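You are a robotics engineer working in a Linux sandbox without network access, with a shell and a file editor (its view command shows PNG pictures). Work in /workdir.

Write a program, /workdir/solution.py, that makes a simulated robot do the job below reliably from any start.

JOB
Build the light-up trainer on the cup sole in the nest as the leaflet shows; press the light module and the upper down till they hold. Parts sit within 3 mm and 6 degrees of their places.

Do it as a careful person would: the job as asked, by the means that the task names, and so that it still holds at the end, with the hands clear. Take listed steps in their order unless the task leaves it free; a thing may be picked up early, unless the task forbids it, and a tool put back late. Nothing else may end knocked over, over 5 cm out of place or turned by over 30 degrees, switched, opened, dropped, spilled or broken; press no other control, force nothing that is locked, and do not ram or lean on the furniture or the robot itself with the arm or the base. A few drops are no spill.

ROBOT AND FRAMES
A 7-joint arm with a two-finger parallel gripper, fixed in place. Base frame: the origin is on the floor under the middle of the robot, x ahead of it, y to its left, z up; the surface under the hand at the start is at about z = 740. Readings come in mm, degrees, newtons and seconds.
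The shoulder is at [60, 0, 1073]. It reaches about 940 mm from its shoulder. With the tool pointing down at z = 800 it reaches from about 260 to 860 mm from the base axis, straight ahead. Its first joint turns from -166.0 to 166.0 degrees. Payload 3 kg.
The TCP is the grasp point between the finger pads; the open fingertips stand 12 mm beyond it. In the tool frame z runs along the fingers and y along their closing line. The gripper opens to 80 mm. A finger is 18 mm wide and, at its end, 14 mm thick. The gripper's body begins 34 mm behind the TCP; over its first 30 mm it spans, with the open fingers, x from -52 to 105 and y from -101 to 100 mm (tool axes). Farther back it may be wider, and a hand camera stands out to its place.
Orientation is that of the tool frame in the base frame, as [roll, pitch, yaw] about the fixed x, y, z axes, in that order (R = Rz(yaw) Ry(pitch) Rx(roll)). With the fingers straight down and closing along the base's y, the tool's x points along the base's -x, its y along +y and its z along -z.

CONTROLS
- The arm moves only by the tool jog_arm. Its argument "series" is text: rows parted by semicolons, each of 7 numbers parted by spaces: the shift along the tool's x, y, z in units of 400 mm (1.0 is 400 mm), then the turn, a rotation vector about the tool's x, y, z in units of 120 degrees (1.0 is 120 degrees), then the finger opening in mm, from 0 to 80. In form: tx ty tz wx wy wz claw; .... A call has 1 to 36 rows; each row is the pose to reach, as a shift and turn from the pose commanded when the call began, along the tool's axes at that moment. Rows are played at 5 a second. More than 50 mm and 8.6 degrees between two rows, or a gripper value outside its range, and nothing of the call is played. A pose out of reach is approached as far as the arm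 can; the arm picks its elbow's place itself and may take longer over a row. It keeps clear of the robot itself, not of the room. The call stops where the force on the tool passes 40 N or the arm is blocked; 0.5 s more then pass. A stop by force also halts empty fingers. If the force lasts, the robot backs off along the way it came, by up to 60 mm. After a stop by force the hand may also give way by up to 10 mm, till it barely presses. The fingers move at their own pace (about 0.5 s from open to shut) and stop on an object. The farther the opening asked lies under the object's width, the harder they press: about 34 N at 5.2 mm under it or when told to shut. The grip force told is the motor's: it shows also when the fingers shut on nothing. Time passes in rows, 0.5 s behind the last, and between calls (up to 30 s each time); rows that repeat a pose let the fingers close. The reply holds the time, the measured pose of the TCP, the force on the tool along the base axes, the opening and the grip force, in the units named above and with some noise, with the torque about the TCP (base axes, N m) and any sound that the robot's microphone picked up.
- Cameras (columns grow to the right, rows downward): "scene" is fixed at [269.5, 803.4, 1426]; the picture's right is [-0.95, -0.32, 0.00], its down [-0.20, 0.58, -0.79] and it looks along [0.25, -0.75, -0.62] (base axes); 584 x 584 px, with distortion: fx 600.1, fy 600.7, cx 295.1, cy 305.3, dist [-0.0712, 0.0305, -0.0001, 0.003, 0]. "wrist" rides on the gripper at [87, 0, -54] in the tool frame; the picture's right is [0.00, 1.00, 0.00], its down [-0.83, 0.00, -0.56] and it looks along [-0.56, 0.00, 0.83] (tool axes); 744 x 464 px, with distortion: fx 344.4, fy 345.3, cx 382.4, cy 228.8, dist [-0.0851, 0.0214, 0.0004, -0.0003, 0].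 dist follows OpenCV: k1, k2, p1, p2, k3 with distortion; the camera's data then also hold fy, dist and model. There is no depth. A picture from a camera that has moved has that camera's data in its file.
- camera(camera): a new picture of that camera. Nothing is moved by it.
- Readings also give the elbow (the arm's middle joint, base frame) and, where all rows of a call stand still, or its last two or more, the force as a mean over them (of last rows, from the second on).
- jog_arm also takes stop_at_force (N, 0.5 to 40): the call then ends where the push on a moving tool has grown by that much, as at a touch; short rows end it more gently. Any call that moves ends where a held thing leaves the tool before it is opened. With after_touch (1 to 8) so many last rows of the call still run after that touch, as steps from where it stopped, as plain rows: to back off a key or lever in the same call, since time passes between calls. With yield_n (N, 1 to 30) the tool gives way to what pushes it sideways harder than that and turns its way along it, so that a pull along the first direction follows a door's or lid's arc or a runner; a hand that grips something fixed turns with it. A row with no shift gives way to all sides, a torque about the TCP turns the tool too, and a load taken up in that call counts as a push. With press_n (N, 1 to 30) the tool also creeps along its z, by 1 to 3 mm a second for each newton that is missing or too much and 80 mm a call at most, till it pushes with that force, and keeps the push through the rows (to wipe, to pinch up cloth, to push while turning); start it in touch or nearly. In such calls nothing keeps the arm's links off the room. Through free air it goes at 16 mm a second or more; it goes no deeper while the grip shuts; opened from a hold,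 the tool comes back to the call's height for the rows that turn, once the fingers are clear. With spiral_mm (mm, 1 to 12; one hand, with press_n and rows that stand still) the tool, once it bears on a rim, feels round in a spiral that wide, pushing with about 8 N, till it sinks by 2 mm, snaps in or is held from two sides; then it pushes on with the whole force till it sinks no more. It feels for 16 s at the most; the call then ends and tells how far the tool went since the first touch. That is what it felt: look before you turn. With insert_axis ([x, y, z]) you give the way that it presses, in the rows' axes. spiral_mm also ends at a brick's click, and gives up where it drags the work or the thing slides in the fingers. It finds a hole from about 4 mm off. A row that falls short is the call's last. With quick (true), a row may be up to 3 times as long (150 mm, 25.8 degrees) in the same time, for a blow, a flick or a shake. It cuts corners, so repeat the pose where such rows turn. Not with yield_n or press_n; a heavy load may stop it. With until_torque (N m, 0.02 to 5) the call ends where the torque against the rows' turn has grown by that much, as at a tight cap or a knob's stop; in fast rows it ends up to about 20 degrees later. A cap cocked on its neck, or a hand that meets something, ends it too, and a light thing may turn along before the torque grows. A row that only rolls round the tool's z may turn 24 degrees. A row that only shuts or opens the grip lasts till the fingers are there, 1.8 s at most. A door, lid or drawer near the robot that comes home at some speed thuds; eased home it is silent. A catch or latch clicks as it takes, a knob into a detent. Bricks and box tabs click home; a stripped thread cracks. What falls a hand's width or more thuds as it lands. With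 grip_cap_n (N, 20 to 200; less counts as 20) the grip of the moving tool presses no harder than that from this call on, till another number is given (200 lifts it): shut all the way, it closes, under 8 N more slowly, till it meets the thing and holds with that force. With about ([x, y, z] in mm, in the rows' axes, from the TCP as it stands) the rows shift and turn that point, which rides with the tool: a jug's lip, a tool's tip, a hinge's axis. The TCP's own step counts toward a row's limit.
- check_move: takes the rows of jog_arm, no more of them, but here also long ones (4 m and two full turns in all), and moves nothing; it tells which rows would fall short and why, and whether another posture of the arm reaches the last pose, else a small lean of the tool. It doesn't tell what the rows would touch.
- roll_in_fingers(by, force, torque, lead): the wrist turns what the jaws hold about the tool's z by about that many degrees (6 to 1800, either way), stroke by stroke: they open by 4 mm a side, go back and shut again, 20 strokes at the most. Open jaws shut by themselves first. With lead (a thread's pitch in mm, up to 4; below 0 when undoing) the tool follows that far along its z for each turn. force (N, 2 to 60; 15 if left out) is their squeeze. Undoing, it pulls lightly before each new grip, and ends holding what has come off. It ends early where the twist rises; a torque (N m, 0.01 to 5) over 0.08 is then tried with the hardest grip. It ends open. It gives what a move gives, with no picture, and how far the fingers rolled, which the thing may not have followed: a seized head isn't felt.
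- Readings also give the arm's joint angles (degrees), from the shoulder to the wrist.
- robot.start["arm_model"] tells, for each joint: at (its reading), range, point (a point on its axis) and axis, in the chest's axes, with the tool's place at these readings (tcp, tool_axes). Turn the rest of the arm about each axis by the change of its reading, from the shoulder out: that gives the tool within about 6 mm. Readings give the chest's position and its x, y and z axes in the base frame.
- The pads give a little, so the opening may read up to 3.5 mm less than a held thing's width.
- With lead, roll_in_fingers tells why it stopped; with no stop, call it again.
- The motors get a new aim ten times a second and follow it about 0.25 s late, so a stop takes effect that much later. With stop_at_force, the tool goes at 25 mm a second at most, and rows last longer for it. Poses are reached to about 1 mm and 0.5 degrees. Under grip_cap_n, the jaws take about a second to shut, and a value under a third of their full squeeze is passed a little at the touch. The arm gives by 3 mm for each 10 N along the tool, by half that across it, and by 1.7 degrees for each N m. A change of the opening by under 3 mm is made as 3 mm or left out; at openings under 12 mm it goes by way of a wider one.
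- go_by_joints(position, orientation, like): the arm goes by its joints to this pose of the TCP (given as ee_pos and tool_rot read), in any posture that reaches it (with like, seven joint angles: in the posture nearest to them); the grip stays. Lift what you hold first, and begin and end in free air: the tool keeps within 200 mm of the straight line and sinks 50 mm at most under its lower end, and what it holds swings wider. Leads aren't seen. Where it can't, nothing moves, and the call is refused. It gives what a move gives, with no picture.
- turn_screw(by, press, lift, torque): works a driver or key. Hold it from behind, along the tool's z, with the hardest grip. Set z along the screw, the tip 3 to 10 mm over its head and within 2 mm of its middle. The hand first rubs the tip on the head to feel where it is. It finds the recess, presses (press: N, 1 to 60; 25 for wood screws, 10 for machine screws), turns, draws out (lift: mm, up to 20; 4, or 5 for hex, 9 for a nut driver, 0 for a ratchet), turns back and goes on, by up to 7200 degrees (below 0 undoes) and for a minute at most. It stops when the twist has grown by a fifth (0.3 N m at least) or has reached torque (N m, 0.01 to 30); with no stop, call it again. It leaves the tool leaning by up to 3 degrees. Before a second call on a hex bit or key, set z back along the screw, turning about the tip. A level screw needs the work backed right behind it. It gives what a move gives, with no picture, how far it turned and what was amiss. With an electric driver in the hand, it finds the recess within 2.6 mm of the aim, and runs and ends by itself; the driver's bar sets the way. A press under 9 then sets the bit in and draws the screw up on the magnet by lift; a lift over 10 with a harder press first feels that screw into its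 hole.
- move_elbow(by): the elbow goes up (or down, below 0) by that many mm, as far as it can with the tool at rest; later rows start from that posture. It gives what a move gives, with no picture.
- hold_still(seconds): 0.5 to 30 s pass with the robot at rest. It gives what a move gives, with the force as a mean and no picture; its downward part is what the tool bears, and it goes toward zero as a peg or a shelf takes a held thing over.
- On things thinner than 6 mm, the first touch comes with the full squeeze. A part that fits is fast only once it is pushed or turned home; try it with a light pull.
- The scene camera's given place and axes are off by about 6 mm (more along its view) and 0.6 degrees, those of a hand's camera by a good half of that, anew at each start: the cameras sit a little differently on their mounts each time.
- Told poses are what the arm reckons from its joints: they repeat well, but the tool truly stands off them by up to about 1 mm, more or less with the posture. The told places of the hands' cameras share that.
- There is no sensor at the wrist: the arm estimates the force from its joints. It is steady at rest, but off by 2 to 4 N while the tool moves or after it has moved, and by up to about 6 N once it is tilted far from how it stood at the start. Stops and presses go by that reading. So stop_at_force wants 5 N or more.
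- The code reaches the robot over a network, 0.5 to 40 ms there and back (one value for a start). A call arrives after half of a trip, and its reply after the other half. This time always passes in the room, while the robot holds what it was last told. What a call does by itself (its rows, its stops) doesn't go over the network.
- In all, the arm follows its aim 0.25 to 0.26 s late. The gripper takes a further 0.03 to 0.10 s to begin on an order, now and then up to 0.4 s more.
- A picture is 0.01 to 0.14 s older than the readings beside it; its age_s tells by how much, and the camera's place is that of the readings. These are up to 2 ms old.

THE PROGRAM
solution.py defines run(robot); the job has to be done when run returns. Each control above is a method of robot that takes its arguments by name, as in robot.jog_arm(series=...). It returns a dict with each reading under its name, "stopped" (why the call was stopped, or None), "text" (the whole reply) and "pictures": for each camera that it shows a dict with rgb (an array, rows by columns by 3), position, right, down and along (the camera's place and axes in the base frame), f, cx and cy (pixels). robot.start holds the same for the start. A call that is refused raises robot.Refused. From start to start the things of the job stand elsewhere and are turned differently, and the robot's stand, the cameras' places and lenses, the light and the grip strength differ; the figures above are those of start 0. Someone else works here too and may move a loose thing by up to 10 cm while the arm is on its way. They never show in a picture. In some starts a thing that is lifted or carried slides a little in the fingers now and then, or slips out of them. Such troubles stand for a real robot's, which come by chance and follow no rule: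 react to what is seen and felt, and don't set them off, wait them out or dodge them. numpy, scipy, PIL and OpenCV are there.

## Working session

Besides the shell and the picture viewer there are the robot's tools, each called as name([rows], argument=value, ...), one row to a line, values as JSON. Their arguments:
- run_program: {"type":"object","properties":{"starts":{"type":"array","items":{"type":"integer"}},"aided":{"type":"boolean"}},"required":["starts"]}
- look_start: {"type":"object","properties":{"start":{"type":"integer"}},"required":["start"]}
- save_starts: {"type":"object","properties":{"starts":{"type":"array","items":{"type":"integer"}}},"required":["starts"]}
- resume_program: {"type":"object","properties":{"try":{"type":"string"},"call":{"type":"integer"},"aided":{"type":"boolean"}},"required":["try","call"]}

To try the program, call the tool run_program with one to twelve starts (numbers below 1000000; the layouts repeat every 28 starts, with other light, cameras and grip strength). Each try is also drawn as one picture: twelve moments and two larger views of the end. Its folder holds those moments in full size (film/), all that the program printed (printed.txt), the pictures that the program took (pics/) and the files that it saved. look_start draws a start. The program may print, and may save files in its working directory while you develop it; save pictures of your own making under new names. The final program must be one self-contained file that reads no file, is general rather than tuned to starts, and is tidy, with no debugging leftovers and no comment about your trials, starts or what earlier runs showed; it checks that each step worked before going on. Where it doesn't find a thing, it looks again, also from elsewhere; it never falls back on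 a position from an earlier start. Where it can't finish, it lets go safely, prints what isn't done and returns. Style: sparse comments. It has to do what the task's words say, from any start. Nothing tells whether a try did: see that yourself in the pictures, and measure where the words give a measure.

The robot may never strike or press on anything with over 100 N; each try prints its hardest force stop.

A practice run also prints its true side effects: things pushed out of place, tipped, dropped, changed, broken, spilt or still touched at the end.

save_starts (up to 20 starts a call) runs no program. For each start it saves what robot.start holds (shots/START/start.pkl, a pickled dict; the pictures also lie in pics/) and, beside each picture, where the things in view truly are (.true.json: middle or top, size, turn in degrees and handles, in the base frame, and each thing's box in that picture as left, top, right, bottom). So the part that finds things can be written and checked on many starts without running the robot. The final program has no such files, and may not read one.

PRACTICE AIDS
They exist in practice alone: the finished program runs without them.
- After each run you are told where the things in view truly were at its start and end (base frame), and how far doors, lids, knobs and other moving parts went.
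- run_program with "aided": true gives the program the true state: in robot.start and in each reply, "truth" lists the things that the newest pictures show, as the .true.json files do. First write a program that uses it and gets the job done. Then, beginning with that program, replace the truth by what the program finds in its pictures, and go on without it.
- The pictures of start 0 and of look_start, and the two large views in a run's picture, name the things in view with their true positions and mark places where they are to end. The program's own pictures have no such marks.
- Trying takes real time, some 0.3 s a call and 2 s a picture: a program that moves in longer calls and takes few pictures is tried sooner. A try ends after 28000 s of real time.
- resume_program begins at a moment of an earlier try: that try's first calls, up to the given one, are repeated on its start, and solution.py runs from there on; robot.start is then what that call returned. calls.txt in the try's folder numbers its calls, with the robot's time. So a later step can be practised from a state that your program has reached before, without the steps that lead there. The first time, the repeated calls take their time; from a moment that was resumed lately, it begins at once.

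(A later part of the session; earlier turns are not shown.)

```bash
cd /workdir; cat dev/src/50_grips.py; sed -n 1,290p dev/src/60_job.py
```

```text
# ---------------------------------------------------------------- grips

BITE = 3.8
WAIST = vec(-3, 0.2)
LEANS = (0, 15, -15, 28, -28, 38, -38, 44, 50)


class Grip:
    """The tool's pose in a part's frame, the part's width between the fingers, and the doubt about that width."""

    def __init__(self, pose, width, doubt=0.0):
        self.pose, self.width, self.doubt = pose, width, doubt


def both_ways(pose, width, doubt=0.0):
    """A grip with the camera on either side."""
    return [Grip(pose @ flat(0, 0, 0, side), width, doubt) for side in (0, 180)]


def pocket_grips(pocket):
    """Only the top edge is taken, so that the part is in its pocket before the fingertips meet its neighbours."""
    tool = pointing(TIP + (*pocket.off, HEIGHT - BITE), pocket.yaw)
    return both_ways(tool, np.ptp(tool.inv(pocket.kind.points)[:, 1]))


def waist_grips(lean=0.0, shift=0.0):
    tips = pointing((*WAIST + (shift, 0), 1.5 + 9 * abs(np.sin(np.radians(lean)))), 0, lean)
    return both_ways(back(tips, TIP[2]), 40.6, 5)


def cone_grips(lean=0.0, skew=0.0):
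    """The last's cone is taken lengthwise."""
    return both_ways(Pose((*CONE, UPPER_HEIGHT - 1), rz(skew) @ rx(-lean) @ rz(90) @ DOWN), 63.0)


def vamp_grips(part):
    """Grips between the sole and the vamp of an upper that lies on its side, the deepest and squarest first."""
    side, grips = np.sign(part.pose.R[2, 1]), []
    for x, lean, roll in product((40, 55, 70), (0, 15, 30, -10), (0, 10, 20, 30, 40)):
        height = np.interp(x, (40, 70), (56, 44))
        for grip in both_ways(Pose((x, 10 * side, height / 2), rx(-side * (90 + roll)) @ DOWN @ ry(lean)), 0):
            for by in range(-2, 22, 2):
                if clearance([piece.at(back(grip.pose, by)) for piece in HAND], [UPPER.body], 4) >= 4:
                    grips.append((by + roll / 2 + x / 10, Grip(back(grip.pose, by), height + 8, 12)))
                    break
    return [grip for _, grip in sorted(grips, key=lambda g: g[0])]


def ways_to_move(part):
    """Grips on a part however it lies, each with the attitude to set it down in and a cost."""
    if part.kind is MIDSOLE:
        return [(grip, np.eye(3), abs(lean) + 2 * abs(shift))
                for lean in LEANS[:-2] for shift in (0, -8, -16) for grip in waist_grips(lean, shift)]
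    if part.kind is UPPER:
        side = np.sign(part.pose.R[2, 1]) if part.pose.tilt > 45 else 0
        leans = side * vec(48, 55, 65, 78, 90, 102) if side else vec(0, 20, -20, 40, -40)
        # The upper's weight turns it a little further in the fingers.
        return [(grip, rx(7 * side), abs(lean) / 3 + abs(skew))
                for lean in leans for skew in (0, 10, -10, 20, -20) for grip in cone_grips(lean, skew)]
    return [move for yaw, cost in closing_lines(part) for loose in ((0,) if part.on_bench else (0, 150))
            for move in ways_across(part, yaw, cost + loose)]


def closing_lines(part):
    """Headings across a small part, each with a cost that grows where the jaws would not meet it squarely."""
    widths = np.ptp(part.solid.points[:, :2] @ disc(1, 180)[:90].T, axis=0)
    square = [k for k in range(90) if widths[k] <= min(widths[k - 6], widths[k - 1], widths[k - 89], widths[k - 84])]
    slope = abs(np.roll(widths, 3) - np.roll(widths, -3))
    return [(2 * k, 0) for k in square] + [(2 * k, 60 * slope[k] + 60 * (widths[k] - widths.min() > 1))
                                           for k in range(0, 90, 9)]


def sides(part, yaw, within):
    """Points spread over the two sides of a part that jaws closing along this heading meet first."""
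    reach, rng = part.solid.points @ rz(yaw)[:, 0], np.random.default_rng(0)
    corners = [part.solid.points[r > r.max() - within] for r in (reach, -reach)]
    return [rng.dirichlet(np.full(len(c), 1 / len(c)), 200) @ c for c in corners]


def ways_across(part, yaw, cost):
    """A part that is tipped is turned about the closing line, far enough to fall upright."""
    def tilt(R):
        return Pose(R=R).tilt if part.kind is MODULE else np.degrees(np.arccos(min(abs(R[2, 2]), 1)))

    R, moves, tipped = part.pose.R, [], part.on_bench and not part.upright
    faces, width = sides(part, yaw, 1 + min(cost / 30, 3 if part.on_bench else 5)), np.ptp(part.solid.points @ rz(yaw)[:, 0])
    doubt = max(0 if part.on_bench else 5, width - 8 if cost > 50 else 0)
    for side, lean, past, off in product((90, -90), LEANS, (3, -1, -4), (0, 6, -6)):
        tool = pointing(part.middle, yaw + side, lean) @ Pose((off, 0, past - TIP[2]))
        tool += UP * max(0, part.solid.low[2] + 1.5 - min(f.low[2] for f in fingers(tool, 0)))
        bite = min(np.minimum(9 - abs(x), TIP[2] - z).max() for x, _, z in (tool.inv(face).T for face in faces))
        if bite < 1.8:
            continue
        grip, price = Grip(part.pose.inv @ tool, width, doubt), cost + abs(lean) + 2 * abs(off) + 10 * max(6 - bite, 0)
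        moves.append((grip, R, price + 400 * tipped))
        for swing in (84, -84, 77, -77, 70, -70, 63, -63) if tipped else ():
            turned = turn(tool.R[:, 1] * swing) @ R
            if tilt(turned) < tilt(R) - abs(swing) + 3:
                moves.append((grip, turned, price + 5 * (90 - abs(swing))))
    return moves
# ---------------------------------------------------------------- the job

class Missing(Mishap):
    """A part is nowhere to be seen."""


LOOKOUTS = [(x, y, 0) for x in (-410, -140, 130, 390) for y in (-200, 150 if abs(x) > 200 else 90)]
PECKS = [np.zeros(2), *disc(1.2, 6), np.zeros(2), *disc(2.2, 6) @ rz(30)[:2, :2]]


class Job:
    def __init__(self, robot):
        self.robot, self.arm, self.rng = robot, Arm(robot), np.random.default_rng(1)
        self.bench = self.sole = None
        self.kind = self.grip = self.held = self.held_seen = None
        self.setbacks, self.pardoned = 0, False

    # Getting about

    def travel(self, goal):
        """Goes up, across and down to a pose, as low as is clear for the arm and what it holds."""
        arm, obstacles = self.arm, self.bench.obstacles()
        step = 28.0 if arm.holding else 40.0
        load = self.kind.solid.at(self.held) if arm.holding else None
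        margin = 20 if load and self.kind is UPPER else 10

        def clear(pose):
            if load and clearance([load.at(pose)], obstacles, margin) < margin:
                return False
            return arm.room(pose, max(arm.claw, arm.width), obstacles, 10, 10, 3) > 0

        def drawn_in(pose):
            c = arm.polar(pose)
            return arm.unpolar(vec(c[0], 520, c[2], np.clip(c[3], -60, 150), 0, 0))

        low = min(arm.aim.p[2], goal.p[2])
        for detour, height in product((False, True), np.arange(low, max(low + 1, 1050), 20)):
            a, b = [pose + UP * max(0, height - pose.p[2]) for pose in (arm.aim, goal)]
            stops = [a, drawn_in(a), drawn_in(b), b] if detour else [a, b]
            across = [pose for p, q in zip(stops, stops[1:]) for pose in arm.arc(p, q, step)]
            if all(map(clear, [a, *across[::-1]])):
                arm.go(line(arm.aim, a, step) + [a] + across + [b] + line(b, goal, 25))
                return arm.raise_elbow()
        raise Mishap('no clear way was found')

    def look_at(self, target, distance, leans=(18, 0, 32), yaws=range(0, 360, 30), away_from=None):
        """A picture with the target in its middle."""
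        arm, obstacles = self.arm, self.bench.obstacles()
        for further, lean in product((0, 60, 130), leans):
            eyes = [pointing((0, 0, 0), yaw, lean) for yaw in yaws]
            poses = [e + (target - (e @ CAMERA)((0, 0, distance + further))) for e in eyes]
            for pose in sorted(poses, key=lambda p: arm.effort(p, arm.aim)):
                if away_from and pose.R[:, 0] @ away_from.R[:, 0] > 0.5:
                    continue
                if arm.room(pose, arm.claw, obstacles, 16, 16) > 0:
                    self.travel(pose)
                    return arm.look()
        raise Mishap('no place to look from')

    # Finding things

    def find_nest(self):
        """Follows up likely places in the first pictures, then in pictures all round, from high above the bench."""
        arm = self.arm

        def look_out(bearing, radius):
            arm.go(arm.arc(arm.aim, arm.unpolar(vec(bearing, np.clip(radius, 330, 560), 1050, 0, 0, 0)), 40))
            return arm.look()

        def leads(views):
            found = [match_pockets(view, rough) for view in views for _, rough in nest_candidates(view)]
            return sorted([f for f in found if arm.polar(f[1])[1] < 850], key=lambda f: -f[0])

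        first = [View(self.robot.start, camera) for camera in ('scene', 'wrist')]
        for bearing in (None, 0, 50, 100, -50, -100):
            for _, rough in leads(first if bearing is None else [look_out(bearing, 450)])[:2]:
                c = arm.polar(rough)
                view = look_out(c[0], c[1] - 120)
                score, sole = max([match_pockets(view, rough)] + leads([view]), key=lambda f: f[0])
                log('nest', score, sole)  #D
                if score > 0.45:
                    self.sole, self.bench = sole, Bench(sole, arm.shoulder)
                    return
        raise Mishap('the nest was not found')

    def measure_nest(self):
        """Finds the sole's exact pose and the hand camera's offset."""
        arm, bearing = self.arm, self.arm.polar(self.sole)[0]
        views = [self.look_at(self.sole.p, distance, (lean, 12), bearing + yaw + vec(0, 20, -20))
                 for yaw, lean, distance in ((-90, 0, 220), (0, 0, 240), (45, 25, 250), (90, 0, 220), (180, 0, 220))]
        mount, sole, error = calibrate(views, self.sole)
        log('calibrated', mount, sole, error)  #D
        if error > 0.5:
            self.find_nest()
            raise Mishap('the pictures of the sole do not agree')
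        arm.mount, self.sole, self.bench = mount, sole, Bench(sole, arm.shoulder)

    def measure_leaflet(self):
        """Till the leaflet has been seen, the arm keeps out of the whole strip behind the nest."""
        frame = self.bench.frame
        for x, distance in ((0, 380), (-120, 330), (120, 330), (0, 480)):
            view = self.look_at(frame((x, 290, 110)), distance, (-20, -10, 0), frame.yaw + vec(90, 105, 75))
            leaflet = find_leaflet(view, frame + frame.R[:, 1] * 220)
            if leaflet:
                self.bench.leaflet = leaflet.solid
                break

    def survey(self, kind=None, near=None, shift=0):
        """Looks over the bench, all of it or till a part of this kind shows clearly."""
        places = [self.bench.frame(p) + shift * vec(1, 0.6, 0) for p in LOOKOUTS]
        while places:
            near = self.arm.aim.p if near is None or kind is None else near
            places.sort(key=lambda p: -np.linalg.norm(p - near))
            try:
                view = self.look_at(places.pop(), 340, (12, 0, 28), away_from=self.arm.aim if shift else None)
            except Mishap:
                continue
            if any(part.kind is kind and part.score > 0.7 for part in self.bench.update(view)):
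                break
        log('survey', [(p.kind.name, p.middle.round().tolist(), round(p.pose.tilt), round(p.score, 2)) for p in self.bench.loose])  #D

    def examine(self, part):
        """The part as a close look shows it, or None where it isn't there. One that seems tipped gets two looks."""
        def apart(a, b=part):
            return np.linalg.norm(a.middle - b.middle)

        kind, bench, views, best = part.kind, self.bench, [], None
        for leans in ((20, 32, 0), (32, 20, 0) if kind.small else (5, 20, 32)):
            try:
                views.append(self.look_at(part.middle, 190 if kind.small else 270, leans,
                                          away_from=views[0].tool if views else None))
            except Mishap:
                if not views:
                    raise
                break
            found = bench.update(views[-1], KINDS if kind.small else [kind], 400)
            log('examine', kind.name, [(p.pose, round(p.score, 2)) for p in found if p.kind is kind])  #D
            best = min([p for p in found if p.kind is kind and p.score > 0.68 and apart(p) < 40], key=apart, default=best)
            if best.upright if best else not any(p.kind is kind for p in bench.loose):
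                break
        if best and kind is UPPER and not best.upright:
            best = Part(kind, fit(views, kind, best.pose, np.eye(6), (12, 8, 5, 3, 3), 5)[0])
            log('  refined', best.pose)  #D
        same = 20 if kind.small or not best else 120
        bench.loose = [p for p in bench.loose if p.kind is not kind or apart(p, best or part) > same]
        bench.loose += [best] if best else []
        return best

    def search(self, kind, place):
        """A part that lies anyhow near a place, as pictures from three sides show it, or None."""
        arm, target, views = self.arm, vec(*place[:2], self.sole.p[2]), []
        arm.claw = 0.0
        if not kind.small:
            arm.move(arm.aim + UP * np.clip(940 - arm.aim.p[2], 0, 200))
        for yaw in sorted((-75, 45, 165), key=lambda a: abs(a - arm.polar(arm.aim)[3])):
            yaws = heading(target - arm.shoulder) + yaw + vec(0, 25, -25)
            with suppress(Mishap):
                views.append(self.look_at(target, 210 if kind.small else 360, (17, 27, 5), yaws))
        part = kind is MODULE and find_by_disc(views, self.bench.may_hold)
        part = part or find_stray([self.bench.unblocked(v, kind, False) for v in views], kind, self.bench.may_hold)
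        log('search', kind.name, part and (self.sole.inv @ part.pose, self.sole.inv(part.middle), part.on_bench), truth(self))  #D
        return part

    def locate(self, kind):
        near, shifts = self.arm.aim.p, [0, None, 70, -70]
        for _ in range(14):
            known = [part for part in self.bench.loose if part.kind is kind]
            if known:
                near = max(known, key=lambda p: min(p.score, 0.8) - np.linalg.norm(p.middle - self.arm.aim.p) / 3000)
                part, near = self.examine(near), near.middle
                if part:
                    return part
            elif shifts:
                shift = shifts.pop(0)
                if shift is None:
                    self.retrieve(self.search(kind, self.sole.p))
                else:
                    self.survey(kind, near, shift)
        raise Missing('no %s was found' % kind.name)

    # Handling

    def opening(self, part, tool, grip):
        """The finger opening with which this pose can be reached round a part, and the room that it leaves."""
        obstacles = self.bench.obstacles(part)
        tight = [] if part.kind is UPPER else [(6, 2)] if part.on_bench else [(5, 0.3), (3, 0)]
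        for extra, least in [(16, 2.9), (11, 2)] + tight:
            width = min(grip.width + extra, 80)
            room = self.arm.room(tool, width, obstacles, 6, least)
            if room > 0 and all(self.arm.room(back(tool, d), width, obstacles, 2, min(least, 2)) > 0 for d in (15, 45)):
                return width, room + extra / 4
        return 0, 0

    def grasp(self, part, pose, grip, opening, rise=25):
        """Takes a part, which stands at this pose, after a last look at it."""
        arm, kind = self.arm, part.kind
        level = ON_LEVEL[:3 if kind.period or not part.upright else 2]
        arm.claw = opening
        self.travel(back(pose @ grip.pose, 45))
        view = self.bench.unblocked(arm.look(), kind, part.on_bench)
        right, shown = filled(view, kind, pose)
        seen, share = fit([view], kind, pose, level, (6, 3, 2))
        log('last look', kind.name, pose.inv @ seen, np.round([right, shown, share], 2), 'opening', round(opening, 1))  #D
        if part.on_bench and shown > 0.3 and right < (0.7 if kind.small else 0.5) and right + share < 1.1:
            raise Mishap('the %s is not where it was seen' % kind.name)
        if shown > 0.6 and share > 0.6 and kind.small and part.on_bench:
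            pose = seen
        tool = pose @ grip.pose
        arm.move(back(tool, 20 if part.on_bench else 30))
        if arm.touch(back(tool, 1), 8, 3):
            arm.move(back(tool, 45))
            raise Mishap('the fingers met something beside the %s' % kind.name)
        arm.settle(tool, 0.4 if kind.small and part.on_bench else 0.8)
        self.kind, self.grip, self.held = kind, grip, grip.pose.inv + arm.pose.inv(tool.p) * (1, 0, 1)
        if not arm.grip(grip.width, grip.doubt):
            log('missed', arm.width, grip.width)  #D
            arm.open(opening)
            arm.move(back(tool, 45))
            raise Mishap('the fingers missed the %s' % kind.name)
        self.bench.loose.remove(part)
        self.held_seen, arm.snaps = self.in_hand(arm.look()), 0
        log('gripped', arm.width, 'held', self.held @ grip.pose, 'seen', self.held_seen[0] @ grip.pose, round(self.held_seen[1], 2), 'N', arm.last['gripper_force'])  #D
        arm.move(arm.aim + rise * UP, 8)

    def in_hand(self, view):
        """The held part's pose in the tool's frame, free to sink and to swing between the pads; and how well it fits."""
        squash = 1 if self.kind is UPPER else min(1, (self.arm.width + 0.7) / self.grip.width)
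        pose, (_, y, z) = view.tool @ Pose(R=np.diag([1, squash, 1])) @ self.held, view.tool.R.T
        swing = np.r_[np.radians(np.cross(y, pose.p - view.tool(0.7 * TIP))), y]
        free = vec(np.r_[z, 0, 0, 0], swing * (0.2 if self.kind.small else 1))
        pose, share = fit([view], self.kind, pose, free, (11 if self.kind.small else 24, 9, 5, 3, 2), 3)
        return Pose(R=np.diag([1, 1 / squash, 1])) @ view.tool.inv @ pose, share

    def landing(self, grip, kind, attitude, spots, obstacles):
        """The tool pose at which a part in this attitude can be set down on open bench, or None."""
        arm, tool = self.arm, Pose(R=attitude) @ grip.pose
        low = min((kind.points @ attitude.T)[:, 2].min(), min(f.low[2] for f in fingers(tool, 0)) - 1.5)
        if min(piece.at(tool).low[2] for piece in HAND) - low < 5:
            return None
        rest, shuffle = Pose(-low * UP, attitude), 300 if kind.small and abs(attitude[2, 2]) < 0.5 else 0
        for spot in spots[:40:3]:
            poses = [resting(kind, rest, yaw, kind.middle, spot) for yaw in range(0, 360, 30)]
            for pose in sorted(poses, key=lambda p: arm.effort(p @ grip.pose, arm.aim) + shuffle * self.rng.random()):
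                tool = pose @ grip.pose
                if clearance([kind.solid.at(pose + 4 * UP)], obstacles[1:], 15) >= 15 and all(
                        arm.room(p, grip.width + 16, obstacles, 2, 2, 12) > 0 for p in (tool, back(tool, 50))):
                    return tool
        return None

    def set_down(self, landing):
        arm, kind = self.arm, self.kind
        self.travel(landing + 30 * UP)
        arm.move(landing + (5 if kind.small else 12) * UP, 10)
        arm.touch(landing - (8 if kind is UPPER else 0.5) * UP, 6, 2)
        self.leave()

    def leave(self):
        """Lets go of a part that is down on the bench."""
        arm, kind, pose = self.arm, self.kind, self.arm.pose @ self.held
        arm.open(self.grip.width + 8)
        arm.open(self.grip.width + 16)
        arm.move(back(arm.aim, 50), 12)
        rest = max(kind.rests, key=lambda r: r.R[2] @ pose.R[2])
        self.bench.loose.append(Part(kind, resting(kind, rest, pose.yaw, kind.middle, pose(kind.middle))))
        arm.let_go_at = None

    def shift(self, part):
        """Puts a part onto open bench, upright if that can be done in one go."""
        def feasible():
            for grip, attitude, cost in sorted(ways_to_move(part), key=lambda m: m[2] + chance * self.rng.random()):
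                opening, room = self.opening(part, part.pose @ grip.pose, grip)
                if opening:
                    yield (0 if part.on_bench else cost - 10 * room + chance * self.rng.random()), grip, attitude, opening

        obstacles, chance, moves = self.bench.obstacles(part), 12 * self.setbacks, feasible()
        spots = self.bench.spots(part.kind, part.middle, obstacles)
        if part.on_bench and (part.upright or part.kind.small):
            spots = [spot for spot in spots if np.linalg.norm(spot - part.middle) > 45]
        while batch := list(islice(moves, 1 if part.on_bench else 30)):
            for _, grip, attitude, opening in sorted(batch, key=lambda m: m[0]):
                landing = self.landing(grip, part.kind, attitude, spots, obstacles)
                if landing:
                    log('shift', part.kind.name, self.arm.polar(part.pose @ grip.pose).round(), self.arm.polar(landing).round(), self.sole.inv @ part.pose @ grip.pose, round(opening - grip.width))  #D
                    self.grasp(part, part.pose, grip, opening)
                    return self.set_down(landing)
        if part.kind is UPPER and part.on_bench and not part.upright:
            return self.slide(part)
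        if part.kind.small:
            self.rub(part)
        raise Mishap('the %s could not be taken where it lay' % part.kind.name)
```

```bash
cd /workdir; sed -n 290,580p dev/src/60_job.py; cat dev/exp/dbg.py; cat dev/load.py; cat dev/sum.sh; cat dev/t30.py; cat dev/layouts.py
```

```text
        raise Mishap('the %s could not be taken where it lay' % part.kind.name)

    def rub(self, part):
        """Rubs a part that the fingers cannot get round toward more room; one that is cocked in its pocket drops in."""
        arm, obstacles = self.arm, self.bench.obstacles(part)
        standing = [solid for solid in obstacles if solid.high[2] > part.middle[2]]
        ways = sorted(lift(disc(16, 12), 0.0), key=lambda way: self.rng.random() * (1 + self.setbacks) - sum(
            clearance([part.solid.at(Pose(way * k))], standing) for k in (0.3, 1)))
        top = vec(*part.middle[:2], part.solid.high[2])
        for way, loop, off in product(ways, (0.35, 0.2), (-0.3, 0, 0.3, 0.6)):
            path = [t * way + loop * (way - rz(720 * t) @ way) for t in np.linspace(0, 1, 36) ** 1.3]
            tools = [pointing(top + TIP + off * way, yaw) for yaw in range(0, 360, 30)]
            for tool in sorted(tools, key=lambda t: arm.effort(t, arm.aim)):
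                if all(arm.room(tool + shift - UP, 0, obstacles, 1, 0.5) > 0 for shift in path[::3]):
                    log('rub', self.sole.inv @ tool, self.sole.R.T @ way, loop)  #D
                    arm.claw, arm.let_go_at = 0.0, part.middle
                    self.travel(tool + 25 * UP)
                    arm.move(tool + 8 * UP, 8)
                    arm.touch(tool - 6 * UP, 5)
                    log('  touched', self.sole.inv(arm.pose(TIP)), arm.last['ft_force'])  #D
                    arm.play([arm.aim + shift for shift in path], press_n=5)
                    log('  rubbed', self.sole.inv(arm.pose(TIP)), arm.last['ft_force'])  #D
                    return arm.move(arm.aim + 30 * UP, 8)

    def slide(self, part):
        """Draws the upper over the bench by its vamp, since it would swing if it were lifted there."""
        arm, grips = self.arm, vamp_grips(part)
        grips = [grip for grip in grips if self.opening(part, part.pose @ grip.pose, grip)[0]]
        for grip in grips[2 * self.setbacks % max(len(grips), 1):][:24:3]:
            tool = part.pose @ grip.pose
            way = self.way_over_bench(part, tool + 5 * UP)
            if way:
                log('slide', grip.pose, [arm.polar(w).round()[[0, 1, 3]].tolist() for w in way])  #D
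                self.grasp(part, part.pose, grip, self.opening(part, tool, grip)[0], 5)
                try:
                    return arm.go([pose for a, b in zip(way, way[1:]) for pose in line(a, b, 12, 4)] + [way[-1] - 5 * UP])
                finally:
                    self.leave()
        raise Mishap('the upper cannot be reached')

    def way_over_bench(self, part, tool):
        """Tool poses that take the upper round what stands in its way, till it lies free with its cone in easy reach."""
        arm, obstacles = self.arm, self.bench.obstacles(part)
        load, cone = part.solid.at(tool.inv), tool.inv(part.pose(UPPER.patches[0].middle))
        least = min(clearance([part.solid], obstacles[1:]) - 2, 12)
        queue, seen = [(0, [(0, 0, 0)])], set()
        while queue and len(seen) < 1500:
            cost, way = heappop(queue)
            if way[-1] in seen:
                continue
            seen.add(way[-1])
            poses = [tool.moved(vec(*node) * (20, 20, 8) @ ON_LEVEL) for node in way]
            room = clearance([load.at(poses[-1])], obstacles[1:], 50)
            if room < least or not self.bench.within(poses[-1].p) or arm.room(poses[-1], 70, obstacles, 2, 2, 4) < 0:
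                continue
            left = max(np.linalg.norm((poses[-1](cone) - arm.shoulder)[:2]) - 720, 0) + 50 - room
            if left < 1 and len(way) > 1:
                return poses
            for step in product((-1, 0, 1), repeat=3):
                heappush(queue, (left + 6 * len(way) + np.linalg.norm(step), way + [tuple(np.add(way[-1], step))]))
        return None

    def retrieve(self, part):
        """Sees to it that a stray part lies on the bench."""
        if part:
            self.bench.loose.append(part)
            if not part.on_bench:
                self.arm.let_go_at = part.middle
                self.shift(part)
        self.arm.let_go_at = None

    def recover(self, seat):
        """After a mishap, brings the part in question back to the bench; true if it sits in its seat already."""
        arm, kind = self.arm, self.kind
        self.bench.loose = [part for part in self.bench.loose if part.on_bench]
        if arm.holding:
            self.put_down()
        if arm.let_go_at is None:
            return False
        part = self.search(kind, arm.let_go_at)
        if arm.snaps and kind in (MODULE, UPPER):
            return True
        self.pardoned = part and part.sits_at(seat) and not self.pardoned
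        if not self.pardoned:
            self.retrieve(part)
        return self.pardoned

    def put_down(self):
        arm, obstacles = self.arm, self.bench.obstacles()
        arm.move(arm.aim + UP * np.clip(self.sole.p[2] + 45 - self.kind.solid.at(arm.aim @ self.held).low[2], 0, 50), 8)
        spots = self.bench.spots(self.kind, arm.aim.p, obstacles)
        for attitude in (np.eye(3), (arm.aim @ self.held).R)[::-1 if self.kind.small else 1]:
            landing = self.landing(self.grip, self.kind, attitude, spots, obstacles)
            if landing:
                return self.set_down(landing @ self.grip.pose.inv @ self.held.inv)
        raise Mishap('there is no place to put the %s down' % self.kind.name)

    def take(self, kind, grips, seat):
        """Picks up a part by one of the grips that suit its seat, moving it first where none of them can be had."""
        arm = self.arm
        grips = [grip for grip in grips if arm.posture(seat @ grip.pose, 12)] or grips
        for _ in range(5):
            part, options = self.locate(kind), []
            for grip, spin in product(grips, range(0, 360, kind.period or 15)) if part.upright else ():
                pose = part.pose @ flat(0, 0, 0, spin)
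                opening, room = self.opening(part, pose @ grip.pose, grip)
                if opening:
                    turning = arm.effort(pose @ grip.pose, arm.aim) + arm.effort(pose @ grip.pose, seat @ grip.pose)
                    options.append((room - turning / 200 + self.setbacks * self.rng.random(), pose, grip, opening))
            if options:
                return self.grasp(part, *max(options, key=lambda o: o[0])[1:])
            self.shift(part)
        raise Mishap('the %s cannot be brought into a good place' % kind.name)

    def bring(self, seat, above, empty=()):
        """Carries the held part over its seat; gives the tool pose at which it is seated, allowing for any slide."""
        self.travel(self.sole @ (seat + above) @ self.held.inv)
        view = self.arm.look()
        (before, fitted_before), (now, fitted) = self.held_seen, self.in_hand(view)
        if empty:
            solids = [(view.tool @ now)(self.kind.points)] + [part.solid.points for part in self.bench.fitted]
            self.sole = track_sole(view.without(solids), self.sole, empty)
        slide = now @ before.inv
        sunk, swung = slide(0.7 * TIP)[2] - 0.7 * TIP[2], rotvec(slide.R)[1]
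        log('hover', self.kind.name, 'slide', slide(0.7 * TIP) - 0.7 * TIP, round(swung, 1), round(fitted, 2), self.arm.width, self.arm.last['gripper_force'])  #D
        if fitted > 0.5 * fitted_before > 0.1:
            if abs(swung) > 10:
                raise Mishap('the %s has turned in the fingers' % self.kind.name)
            if self.kind.small:
                self.held += UP * np.clip(sunk - 0.5, 0, BITE - 1)
            elif sunk > 1.5 or abs(swung) > 1.5:
                self.held = slide @ self.held
        return self.sole @ seat @ self.held.inv

    def lower(self, goal, start, deep_enough, way_out=0.0):
        """Lowers the held part from `start` over its seat, feeling round while it stands on an edge."""
        arm = self.arm
        for peck in PECKS:
            shift = self.sole.R @ np.r_[peck, 0]
            arm.settle(goal + shift + start * UP)
            arm.touch(arm.aim - (start + 2) * UP)
            log('lower', peck.round(1), self.sole.R.T @ (arm.pose.p - goal.p), 'tip', self.sole.inv(arm.pose(TIP))[2].round(2))  #D
            if 2 < arm.pose.p[2] - goal.p[2] < deep_enough + 2.5:
                arm.press(8)
                log('  pressed', self.sole.R.T @ (arm.pose.p - goal.p), 'tip', self.sole.inv(arm.pose(TIP))[2].round(2))  #D
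            height = arm.pose.p[2] - goal.p[2]
            if height < deep_enough:
                return
            arm.move(arm.aim + max(start - height, 1) * UP, 3)
        arm.move(goal + way_out + (start + 4) * UP, 4)
        raise Mishap('the %s does not go in' % self.kind.name)

    def feel(self, top):
        """Touches down with shut fingers on a point of the sole's frame; gives how far above it they stop."""
        arm = self.arm
        arm.open(0)
        if arm.width > 3:
            arm.holding = True
            raise Mishap('the %s is still between the fingers' % self.kind.name)
        tools = [self.sole @ pointing(top + TIP, yaw) for yaw in (90, -90)]
        if top[0] < -80:
            tools = [tool @ flat(0, 0, 0, 90) for tool in tools]
        tool = min(tools, key=lambda t: arm.effort(t, arm.aim) + (0 if arm.posture(t) else 999))
        if arm.aim.gap(tool + 20 * UP)[0] > 30 or arm.aim.gap(tool)[1] > 25:
            self.travel(tool + 30 * UP)
        arm.move(tool + 12 * UP, 8)
        arm.touch(tool - 3 * UP, 7, 2)
        log('felt', top, round(arm.pose.p[2] - tool.p[2], 2))  #D
        return arm.pose.p[2] - tool.p[2]

    def press_home(self):
        """Pushes on, harder and harder, till the catch has been heard."""
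        for force in (12, 22, 30, 30):
            self.arm.press(force)
            log('press', force, self.sole.inv(self.arm.pose(TIP)), self.arm.snaps)  #D
            if self.arm.snaps and force > 12:
                return True
        return False

    # The leaflet's steps

    def check(self, kind, seat, felt_right, distance):
        """Accepts a part as fitted if it felt right and a picture shows it in its seat."""
        self.arm.move(self.arm.aim + 40 * UP, 10)
        self.bench.fitted.append(Part(kind, seat))
        try:
            view = self.look_at(self.sole((0, 0, 8)), distance, (26, 34, 18), self.sole.yaw + vec(90, -90))
        finally:
            part = self.bench.fitted.pop()
        pose, share = fit([view], kind, seat, ON_LEVEL[:3 if kind.period else 2], (6, 4, 2))
        right = filled(view, kind, pose)[0]
        log('sits', kind.name, seat.inv @ pose, round(share, 2), round(right, 2), truth(self))  #D
        seen_right = Part(kind, pose).sits_at(seat) and share > 0.25 and right > 0.7
        if not (felt_right and (seen_right or kind in (MODULE, UPPER))):
            raise Mishap('the %s does not sit right' % kind.name)
        self.bench.fitted.append(part)
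        self.arm.let_go_at = None

    def fit_part(self, pocket):
        arm, kind, seat = self.arm, pocket.kind, self.sole @ pocket.seat
        if not self.recover(seat):
            self.take(kind, pocket_grips(pocket), seat)
            # At the heel the fingers only fit between the walls when they come from the toe's side.
            inward = 10 if pocket.off[0] else 0
            goal = self.bring(pocket.seat, vec(inward, 0, 42), POCKETS[POCKETS.index(pocket):])
            aside = self.sole.R[:, 0] * inward
            arm.move(goal + aside + 28 * UP, 10)
            if arm.touch(goal + aside + 12 * UP, 8, 4):
                raise Mishap('something lies in the way of the %s' % kind.name)
            self.lower(goal, POCKET_DEPTH + 1.5, 4.5, aside)
            arm.move(arm.aim + UP)
            arm.open(self.grip.width + (3.5 if inward else 2))
            if inward:
                arm.move(arm.aim + 2 * aside, 4)
                if arm.width < self.grip.width + 2:
                    arm.move(arm.aim + aside, 4)
            arm.move(arm.aim + 18 * UP, 5)
        height = self.feel(pocket.seat((*np.clip(pocket.off, -3, 3), HEIGHT)))
        self.check(kind, self.sole @ pocket.seat, height < 3.5 and self.press_home() if kind is MODULE else abs(height) < 1.8, 185)

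    def fit_midsole(self):
        arm, seat = self.arm, self.sole @ MIDSOLE_SEAT
        if not self.recover(seat):
            self.take(MIDSOLE, waist_grips(), seat)
            self.lower(self.bring(MIDSOLE_SEAT, 36 * UP), 16, 3)
            arm.open(self.grip.width + 2.5)
            arm.move(arm.aim + 25 * UP, 5)
        toe = self.feel(UPPER_SEAT((65, 0, 0)))
        arm.move(arm.aim + 20 * UP)
        self.check(MIDSOLE, seat, max(toe, self.feel(UPPER_SEAT((-70, 0, 0)))) < 2, 220)

    def fit_upper(self):
        arm, seat = self.arm, self.sole @ UPPER_SEAT
        if not self.recover(seat):
            self.take(UPPER, cone_grips(), seat)
            self.lower(self.bring(UPPER_SEAT, 32 * UP), 9, 3.5)
            arm.open(78)
            arm.move(arm.aim + 35 * UP, 8)
        self.check(UPPER, seat, self.feel(UPPER_SEAT((-50, 0, UPPER_HEIGHT))) < 4.5 and self.press_home(), 320)

    def steps(self):
        yield 'finding the nest', self.find_nest
        yield 'measuring the sole', self.measure_nest
        yield 'finding the leaflet', self.measure_leaflet
        yield 'looking over the bench', self.survey
        for pocket in POCKETS:
            yield 'fitting the ' + pocket.kind.name, partial(self.fit_part, pocket)
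        yield 'fitting the midsole', self.fit_midsole
        yield 'fitting the upper', self.fit_upper

    def attempt(self, step):
        self.pardoned = False
        for self.setbacks in range(12):
            try:
                self.arm.unwind()
                step()
                return True
            except (Mishap, self.robot.Refused) as trouble:
                print('Trouble:', trouble)
                log('  at', self.sole and self.sole.inv @ self.arm.pose, self.arm.width, self.arm.last['stopped'], truth(self))  #D
                if isinstance(trouble, Missing):
                    break
        return False

    def stand_clear(self):
        """Lets go of what is still held, on the bench or else on what lies beneath, and lifts the hand."""
        arm = self.arm
        with suppress(Mishap, self.robot.Refused):
            if arm.holding:
                self.put_down()
        with suppress(Mishap, self.robot.Refused):
            if arm.holding:
                arm.touch(arm.aim + UP * (TABLE + 15 - arm.aim.p[2]), 8, 4)
                arm.open(self.grip.width + 12)
            arm.move(arm.aim + UP * np.clip(980 - arm.aim.p[2], 0, 250))


def run(robot):
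    job = Job(robot)
    steps = list(job.steps())
    try:
        while steps and job.attempt(steps[0][1]):
            steps.pop(0)
    finally:
        job.stand_clear()
        print('Not done: ' + ', '.join(name for name, _ in steps) if steps else 'The trainer is built.')


import pickle, time as _time
np.set_printoptions(suppress=True, precision=2, linewidth=250, legacy='1.25')
_S = {'n': 0, 'arm': None, 'truth': None, 'calls': 0}
def log(*a):
    with open('log.txt', 'a') as f: _print('%5.0f p%d' % (_S['arm'].last['clock'], _S['n']), *a, file=f)
_print = print
def print(*a):
    log(*a); _print(*[str(x)[:90] for x in a])
def truth(job):
    if not _S['truth'] or not job.sole: return ''
    return [(t['name'][:5], *job.sole.inv(t['centre']).round().astype(int).tolist(), int(wrap(t['yaw'] - job.sole.yaw)), t['tilt']) for t in _S['truth'] if np.linalg.norm(job.sole.inv(t['centre'])[:2] / (150, 75)) < 1 and (t['name'] == 'cup sole' or job.kind and t['name'] == job.kind.name)]
_init = Arm.__init__
def _new_init(self, robot):
    class Spy:
        start, Refused = robot.start, robot.Refused
        if 'wrist' not in start.get('pictures', {}): start = {**start, 'pictures': robot.camera(camera='wrist')['pictures']}
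        def __getattr__(s, k): return getattr(robot, k)
        def jog_arm(s, **k):
            r = robot.jog_arm(**k)
            if r['stopped'] and ('stop_at_force' not in k or 'as much as was asked' not in r['stopped']): log('STOP', r['stopped'][:150], r['ee_pos'], r['ft_force'], list(k)[1:])
            return r
        def camera(s, **k):
            r = robot.camera(**k); _S['n'] += 1; _S['truth'] = r.get('truth')
            pickle.dump({**self.last, **r, 'mount': (self.mount.p, self.mount.R), 'state': _state()}, open('p%d.pkl' % _S['n'], 'wb')); return r
    _S['arm'] = self
    _init(self, Spy())
Arm.__init__ = _new_init
_job_init = Job.__init__
def _new_job_init(self, robot):
    _S['job'] = self; self.bench = None
    _job_init(self, robot)
Job.__init__ = _new_job_init
def _state():
    j = _S['job']; b = j.bench
    f = lambda ps: [(p.kind.name, p.pose.p, p.pose.R, p.score) for p in ps]
    return b and dict(sole=(j.sole.p, j.sole.R), loose=f(b.loose), fitted=f(b.fitted), leaflet=b.leaflet.points, kind=j.kind and j.kind.name)
import glob,sys,json,pickle,time
sys.path.insert(0,'/workdir/dev')
for _f in sorted(glob.glob('/workdir/dev/src/*.py')): exec(compile(open(_f).read(),_f,'exec'))
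from show import grid
np.set_printoptions(suppress=True,precision=2,linewidth=200)
def rep(run,n): return pickle.load(open(glob.glob('/workdir/runs/%s/%s.pkl'%('%03d_*'%run if isinstance(run,int) else '%03d_start%s'%tuple(map(int,run.split(':'))),n))[0],'rb'))
def shot(s): return pickle.load(open(f'/workdir/shots/{s}/start.pkl','rb'))
def truth(s):
    T={}
    for c in('scene','wrist'):
        for t in json.load(open(f'/workdir/shots/{s}/pics/000_{c}.true.json'))['things']: T[(t['name'],tuple(t['centre']))]=t
    return list(T.values())
CAM=Pose((87,0,-54),Rotation.from_matrix(vec((0,1,0),(-.8272,0,-.562),(-.562,0,.8272)).T).as_matrix())
_rep=rep
def rep(run,n,w=80):
    r=_rep(run,n)
    if 'ee_pos' not in r:
        p=r['pictures']['wrist']; T=Pose(p['position'],Rotation.from_matrix(vec(p['right'],p['down'],p['along']).T).as_matrix())@CAM.inv
        r.update(ee_pos=T.p,tool_rot=Rotation.from_matrix(T.R).as_euler('xyz',True),width=w)
    return r
M0=Pose((1.73,1.19,1.64),turn([-0.16,0.2,-0.28]))
def log(*a): pass
def V(run,n):
    r=_rep(run,n if isinstance(n,str) else 'p%d'%n); return View(r,'wrist',Pose(*r['mount']))
def TR(run,n): return _rep(run,'p%d'%n).get('truth')
def draw(v,kind,pose,col=(255,255,0),im=None):
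    im=v.pic['rgb'].copy() if im is None else im
    for p in kind.patches:
        if p.shows(pose,v.eye):
            uv=v.project(pose(p.points)); cv2.polylines(im,[np.int32(uv[hull(uv)]*16)],True,col,1,cv2.LINE_AA,4)
    return im
def JOB(run,n,fitted=0):
    """An offline job in the state of picture n."""
    from types import SimpleNamespace as NS
    import re
    s=int(run.split(':')[1]); j=Job(NS(start=shot(s%28))); r=_rep(run,'p%d'%n); st=r.get('state')
    K={k.name:k for k in KINDS}
    if st:
        j.sole=Pose(*st['sole']); j.bench=Bench(j.sole,j.arm.shoulder); j.bench.leaflet=Solid(st['leaflet'])
        j.bench.loose,j.bench.fitted=[[Part(K[k],Pose(p,R),sc) for k,p,R,sc in st[w]] for w in ('loose','fitted')]
    else:
        l=[l for l in open(glob.glob('/workdir/runs/%03d_start%d/log.txt'%(int(run.split(':')[0]),s))[0]) if 'calibrated' in l][0]
        x=list(map(float,re.findall(r'-?\d+\.\d+',l))); j.sole=flat(*x[6:9],x[11]); j.bench=Bench(j.sole,j.arm.shoulder)
        j.bench.fitted=[Part(p.kind,j.sole@p.seat) for p in POCKETS[:fitted]]
    j.arm.aim=j.arm.pose=Pose(r['ee_pos'],Rotation.from_euler('xyz',r['tool_rot'],True).as_matrix())
    return j
#!/bin/bash
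# usage: sum.sh RUN : troubles and outcome per start
for d in /workdir/runs/$1_start*; do echo "== $(basename $d): $(tail -1 $d/log.txt | cut -c1-90)"; grep 'Trouble\|STOP' $d/log.txt | cut -c1-${2:-150}; done
exec(open('/workdir/dev/layouts.py').read())
def direct(j,part,grips,seat):
    grips=[g for g in grips if j.arm.posture(seat@g.pose,12)] or grips
    return any(j.opening(part,part.pose@flat(0,0,0,spin)@g.pose,g)[0] for g,spin in product(grips,range(0,360,part.kind.period or 15)))
for s in map(int,sys.argv[1:]):
    j=layout(s); out=[]
    for p in POCKETS+[None]:
        kind=p.kind if p else MIDSOLE
        part=[q for q in j.bench.loose if q.kind is kind][0]
        if not direct(j,part,pocket_grips(p) if p else waist_grips(),j.sole@(p.seat if p else MIDSOLE_SEAT)):
            r=plan_shift(j,part)
            out.append((kind.name,round(j.arm.polar(Pose(part.middle))[1]),r[0] if r[0] is not None else ('FAIL',r[1],j.bench.frame.inv(part.middle).round().tolist(),round(wrap(part.pose.yaw-j.bench.frame.yaw)))))
        j.bench.loose.remove(part)
    print(s,out,flush=True)
exec(open('/workdir/dev/load.py').read())
from types import SimpleNamespace as NS
import os
NESTS=pickle.load(open('/workdir/dev/nests.pkl','rb')) if 0 else None
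def layout(s):
    """Offline job for a layout, from the truth."""
    st=shot(s); T=truth(s)
    j=Job(NS(start=st)); so=[t for t in T if t['name']=='cup sole']
    if so: sole=flat(*so[0]['centre'][:2],761.5,so[0]['yaw'])@Pose((-0.65,-1.23,0))
    else:
        sole=max([match_pockets(v,r) for v in [View(st,c) for c in ('scene','wrist')] for _,r in nest_candidates(v)],key=lambda f:f[0])[1]
    j.sole=sole; j.bench=Bench(sole,j.arm.shoulder)
    L=pickle.load(open('/workdir/dev/leaflets.pkl','rb'))[s]; j.bench.leaflet=LEAFLET.solid.at(Pose(*L))
    for t in T:
        k=[k for k in KINDS if k.name==t['name']]
        if not k: continue
        k=k[0]
        if k is UPPER:
            v=View(st,'scene'); c=[]
            for rest in k.rests[1:]:
                p=flat(0,0,TABLE,t['yaw'])@rest; p=p+(vec(*t['centre'])-p((0.6,1.2,58)))*(1,1,0); c.append((filled(v,k,p)[0],p))
            pose=max(c,key=lambda c:c[0])[1]
        else: pose=flat(*t['centre'][:2],TABLE,t['yaw'])
        j.bench.loose.append(Part(k,pose))
    j.arm.aim=j.arm.unpolar(vec(j.arm.polar(sole)[0],550,900,0,0,0))
    return j
def plan_shift(j,part):
    obstacles=j.bench.obstacles(part); spots=j.bench.spots(part.kind,part.middle,obstacles); n=0
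    for grip,att,c in sorted(ways_to_move(part),key=lambda m:m[2]):
        o=j.opening(part,part.pose@grip.pose,grip)[0]; n+=bool(o)
        l=o and j.landing(grip,part.kind,att,spots,obstacles)
        if l: return round(c),j.arm.polar(part.pose@grip.pose).round().tolist(),j.arm.polar(l).round().tolist()
    return None,n
```

run_program(starts=[12,15,17], aided=true)

```text
start 12: the program ran to its end; ended at 1688 s after 1007 calls; force stops 0; side effects: none; picture: runs/040_start12/film.png
truly, at the start (base frame, mm): heel pod middle [724.0, 400.0, 747.0], turned -161.0 degrees; heel pod middle [542.0, 322.0, 747.0], turned 105.0 degrees; heel pod middle [844.0, 252.0, 747.0], turned -118.0 degrees; forefoot pod middle [577.0, 564.0, 747.0], turned 104.0 degrees; forefoot pod middle [586.0, 95.0, 747.0], turned -163.0 degrees; light bar middle [686.0, 276.0, 747.0], turned -78.0 degrees; light bar middle [781.0, 354.0, 747.0], turned 25.0 degrees; arch support middle [899.0, 276.0, 747.0], turned -83.0 degrees; toe pad middle [657.0, 490.0, 748.0], turned -42.0 degrees; midsole middle [288.0, 610.0, 744.0], turned 152.0 degrees; light module middle [583.0, 238.0, 747.0], turned -110.0 degrees; lasted upper middle [391.0, 809.0, 774.0], turned 37.0 degrees
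truly, at the end (base frame, mm): light bar middle [538.0, 502.0, 762.0], turned -45.0 degrees; light bar middle [502.0, 467.0, 762.0], turned -45.0 degrees; midsole middle [541.0, 465.0, 774.0], turned -44.0 degrees; lasted upper middle [666.0, 544.0, 773.0], turned -39.0 degrees; side ring middle [926.0, -8.0, 750.0], turned -47.0 degrees
Trouble: test drop
Trouble: test drop
Trouble: test drop
Trouble: test drop
Trouble: the light bar could not be taken where it lay
Trouble: the part left the fingers
Trouble: the light bar could not be taken where it lay
Trouble: test drop
Trouble: test drop
Trouble: test drop
Trouble: test drop
Trouble: test drop
Trouble: test drop
Trouble: test drop
Trouble: the part left the fingers
Trouble: test drop
Trouble: no lasted upper was found
Not done: fitting the upper

start 15: the program ran to its end; ended at 1911 s after 1182 calls; force stops 0; side effects: none; picture: runs/040_start15/film.png
truly, at the start (base frame, mm): heel pod middle [332.0, 533.0, 747.0], turned -163.0 degrees; heel pod middle [885.0, 294.0, 747.0], turned -24.0 degrees; heel pod middle [766.0, 385.0, 747.0], turned 166.0 degrees; forefoot pod middle [297.0, 440.0, 747.0], turned -38.0 degrees; forefoot pod middle [519.0, 544.0, 747.0], turned -74.0 degrees; light bar middle [643.0, 232.0, 747.0], turned 39.0 degrees; light bar middle [597.0, 271.0, 747.0], turned 69.0 degrees; arch support middle [818.0, 315.0, 747.0], turned -174.0 degrees; toe pad middle [737.0, 267.0, 748.0], turned 36.0 degrees; midsole middle [147.0, 486.0, 744.0], turned 98.0 degrees; light module middle [643.0, 41.0, 747.0], turned 25.0 degrees; lasted upper middle [321.0, 787.0, 774.0], turned 49.0 degrees
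truly, at the end (base frame, mm): lasted upper middle [504.0, 430.0, 836.0], turned -45.0 degrees; cup sole middle [505.0, 430.0, 766.0], turned -45.0 degrees; leaflet middle [712.0, 662.0, 873.0], turned -42.0 degrees
Trouble: test drop
Trouble: test drop
Trouble: test drop
Trouble: test drop
Trouble: test drop
Trouble: the light bar could not be taken where it lay
solution.py:1361: UserWarning: Gimbal lock detected. Setting third angle to zero since it is not possible to uniquely determine all angles.
  log('examine', kind.name, [(p.pose, round(p.score, 2)) for p in found if p.kind is kind])  #D
Trouble: the light bar does not sit right
Trouble: the light bar could not be taken where it lay
Trouble: the light bar could not be taken where it lay
Trouble: the light bar does not sit right
Trouble: the light bar could not be taken where it lay
Trouble: test drop
Trouble: test drop
Trouble: test drop
Trouble: test drop
Trouble: test drop
Trouble: test drop
Trouble: test drop
The trainer is built.

start 17: the program ran to its end; ended at 1389 s after 919 calls; force stops 0; side effects: none; picture: runs/040_start17/film.png
truly, at the start (base frame, mm): heel pod middle [495.0, 660.0, 747.0], turned 136.0 degrees; heel pod middle [319.0, 543.0, 747.0], turned 121.0 degrees; heel pod middle [554.0, 465.0, 747.0], turned -132.0 degrees; forefoot pod middle [462.0, 724.0, 747.0], turned -173.0 degrees; forefoot pod middle [600.0, 262.0, 747.0], turned 84.0 degrees; light bar middle [207.0, 536.0, 747.0], turned -91.0 degrees; light bar middle [566.0, 565.0, 747.0], turned -179.0 degrees; arch support middle [732.0, 320.0, 747.0], turned 110.0 degrees; toe pad middle [425.0, 406.0, 748.0], turned 148.0 degrees; midsole middle [62.0, 679.0, 744.0], turned -82.0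 degrees; light module middle [501.0, 277.0, 747.0], turned -86.0 degrees; lasted upper middle [306.0, 794.0, 774.0], turned 6.0 degrees; cup sole middle [399.0, 606.0, 766.0], turned -45.0 degrees
truly, at the end (base frame, mm): lasted upper middle [398.0, 607.0, 836.0], turned -45.0 degrees; cup sole middle [399.0, 607.0, 766.0], turned -45.0 degrees; leaflet middle [623.0, 828.0, 873.0], turned -44.0 degrees
Trouble: test drop
Trouble: test drop
Trouble: test drop
Trouble: test drop
Trouble: test drop
Trouble: test drop
Trouble: test drop
Trouble: test drop
Trouble: test drop
Trouble: test drop
Trouble: test drop
Trouble: test drop
Trouble: a pose was out of reach
The trainer is built.
```

```bash
cd /workdir; grep -v 'strays\|track\|last look\|gripped\|hover\|calibr\|nest\|leaflet' runs/040_start12/log.txt | cut -c1-330 | tail -42
```

```text
 1242 p155 search forefoot pod ((32.7 -10.0 0.3 | -1.9 3.2 -157.0), array([ 32.46, -10.4 ,   7.74]), False) [('foref', 42, 19, 2, -80, 0), ('foref', 31, -10, 8, -88, 0), ('cup s', -1, 0, 6, 0, 0)]
 1242 p155 shift forefoot pod [ 41. 659. 784. 145.   0.  -0.] [ 42. 518. 764. 144.   0.  -0.] (32.5 -10.4 23.7 | 180.0 0.0 50.9) 11
 1269 p158 examine forefoot pod [((447.8 342.7 740.0 | 0.0 0.0 -35.5), 0.96)]
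 1298 p161 lower [0. 0.] [-0.14 -0.35 -0.07] tip 4.7
 1307 p161 felt [ 44.  -16.    8.4] -0.6
 1316 p162 sits forefoot pod (-0.4 -0.3 0.0 | 0.0 0.0 0.0) 0.68 0.99 [('foref', 43, 20, 2, -80, 0), ('foref', 43, -16, 2, -22, 0), ('cup s', 0, 1, 6, 0, 0)]
 1321 p163 examine toe pad [((657.3 489.3 740.0 | 0.0 0.0 -42.3), 0.93)]
 1342 p166 DROP toe pad mode 0 [79.74  4.34 48.24]
 1343 p166 Trouble: test drop
 1343 p166   at (80.6 4.5 47.5 | 180.0 0.1 -89.8) 32.0 None [('toe p', 79, 4, 43, 0, 0), ('cup s', -1, 1, 6, 0, 0)]
 1356 p169 search toe pad ((80.1 4.8 -5.0 | 5.2 -1.4 0.0), array([79.95,  4.14,  2.43]), False) [('toe p', 79, 5, 2, 0, 0), ('cup s', -1, 1, 6, 0, 0)]
 1365 p169 felt [80.   4.1  8.4] -0.4
 1373 p170 sits toe pad (1.1 0.4 0.0 | 0.0 0.0 1.5) 0.41 1.0 [('toe p', 79, 5, 2, 0, 0), ('cup s', -1, 1, 6, 0, 0)]
 1376 p171 examine midsole [((290.2 609.2 740.0 | 0.0 0.0 151.9), 1.0)]
 1402 p174 DROP midsole mode 0 [-3.95  0.14 56.51]
 1403 p174 Trouble: test drop
 1403 p174   at (-4.0 0.2 56.2 | 179.9 0.0 -179.9) 50.3 None [('midso', -1, 1, 49, 0, 0), ('cup s', -1, 1, 6, 0, 0)]
 1418 p177 search midsole ((-0.5 -0.3 11.4 | -2.7 -0.8 0.0), array([ 0.28,  1.03, 15.64]), False) [('midso', -1, 1, 14, 0, 0), ('cup s', -1, 1, 6, 0, 0)]
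 1427 p177 felt [65.   0.  16.4] 0.2
 1437 p177 felt [-70.    0.   16.4] 0.4
 1446 p178 sits midsole (-0.8 -0.1 0.0 | 0.0 0.0 0.5) 0.63 1.0 [('midso', 0, 1, 14, 0, 0), ('cup s', -1, 1, 6, 0, 0)]
 1451 p179 examine lasted upper [((356.4 854.5 780.5 | 96.0 -5.4 36.7), 0.98)]
 1461 p180 examine lasted upper [((356.6 854.3 780.5 | 96.0 -5.4 36.8), 0.99)]
 1461 p180   refined (357.3 854.3 780.1 | 95.0 -6.4 36.4)
 1461 p180 shift lasted upper [  67.  791.  763. -117.   38.  -28.] [ 71. 741. 858.  79.  40.  -8.] (-301.9 68.8 2.5 | 170.6 -46.7 178.1) 16
 1506 p183 examine lasted upper [((258.2 654.0 740.0 | 0.0 0.0 -121.4), 0.97)]
 1516 p185 STOP stopped in row 8: the held thing left the tool; the commanded pose is now the measured one [355.6, 662.3, 919.6] [2.8, -0.6, -0.2] []
 1518 p185 Trouble: the part left the fingers
 1518 p185   at (-270.2 10.7 159.0 | 179.8 0.0 34.5) 54.1 stopped in row 8: the held thing left the tool; the commanded pose is now the measured one [('cup s', -1, 1, 6, 0, 0)]
 1534 p188 search lasted upper ((-283.0 -37.7 -22.5 | -1.2 -0.3 -67.1), array([-280.72,  -36.37,   34.94]), True) [('cup s', -1, 1, 6, 0, 0)]
 1539 p189 examine lasted upper [((313.9 637.5 740.0 | 0.0 0.0 -112.4), 0.96)]
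 1560 p192 DROP lasted upper mode 2 [-50.08  19.98 161.09]
 1562 p192 Trouble: test drop
 1562 p192   at (-61.4 4.1 161.5 | -179.9 -0.1 90.0) 72.8 None [('laste', -1, 0, 106, 0, 0), ('cup s', -1, 1, 6, 0, 0)]
 1575 p195 search lasted upper None [('cup s', -1, 1, 6, 0, 0)]
 1609 p203 survey [('light module', [291.0, 174.0, 751.0], 90, 0.71), ('light bar', [621.0, 640.0, 748.0], 0, 0.63)]
 1622 p206 search lasted upper None [('cup s', -1, 1, 6, 0, 0)]
 1648 p212 survey [('light module', [291.0, 174.0, 751.0], 90, 0.71), ('light bar', [621.0, 640.0, 748.0], 0, 0.63), ('light bar', [584.0, 602.0, 755.0], 90, 0.54)]
 1687 p220 survey [('light module', [291.0, 174.0, 751.0], 90, 0.71), ('light bar', [621.0, 640.0, 748.0], 0, 0.63), ('light bar', [575.0, 615.0, 748.0], 0, 0.6)]
 1687 p220 Trouble: no lasted upper was found
 1687 p220   at (330.1 -319.5 223.1 | -180.0 -11.9 -135.3) 0.0 None []
 1688 p220 Not done: fitting the upper
```

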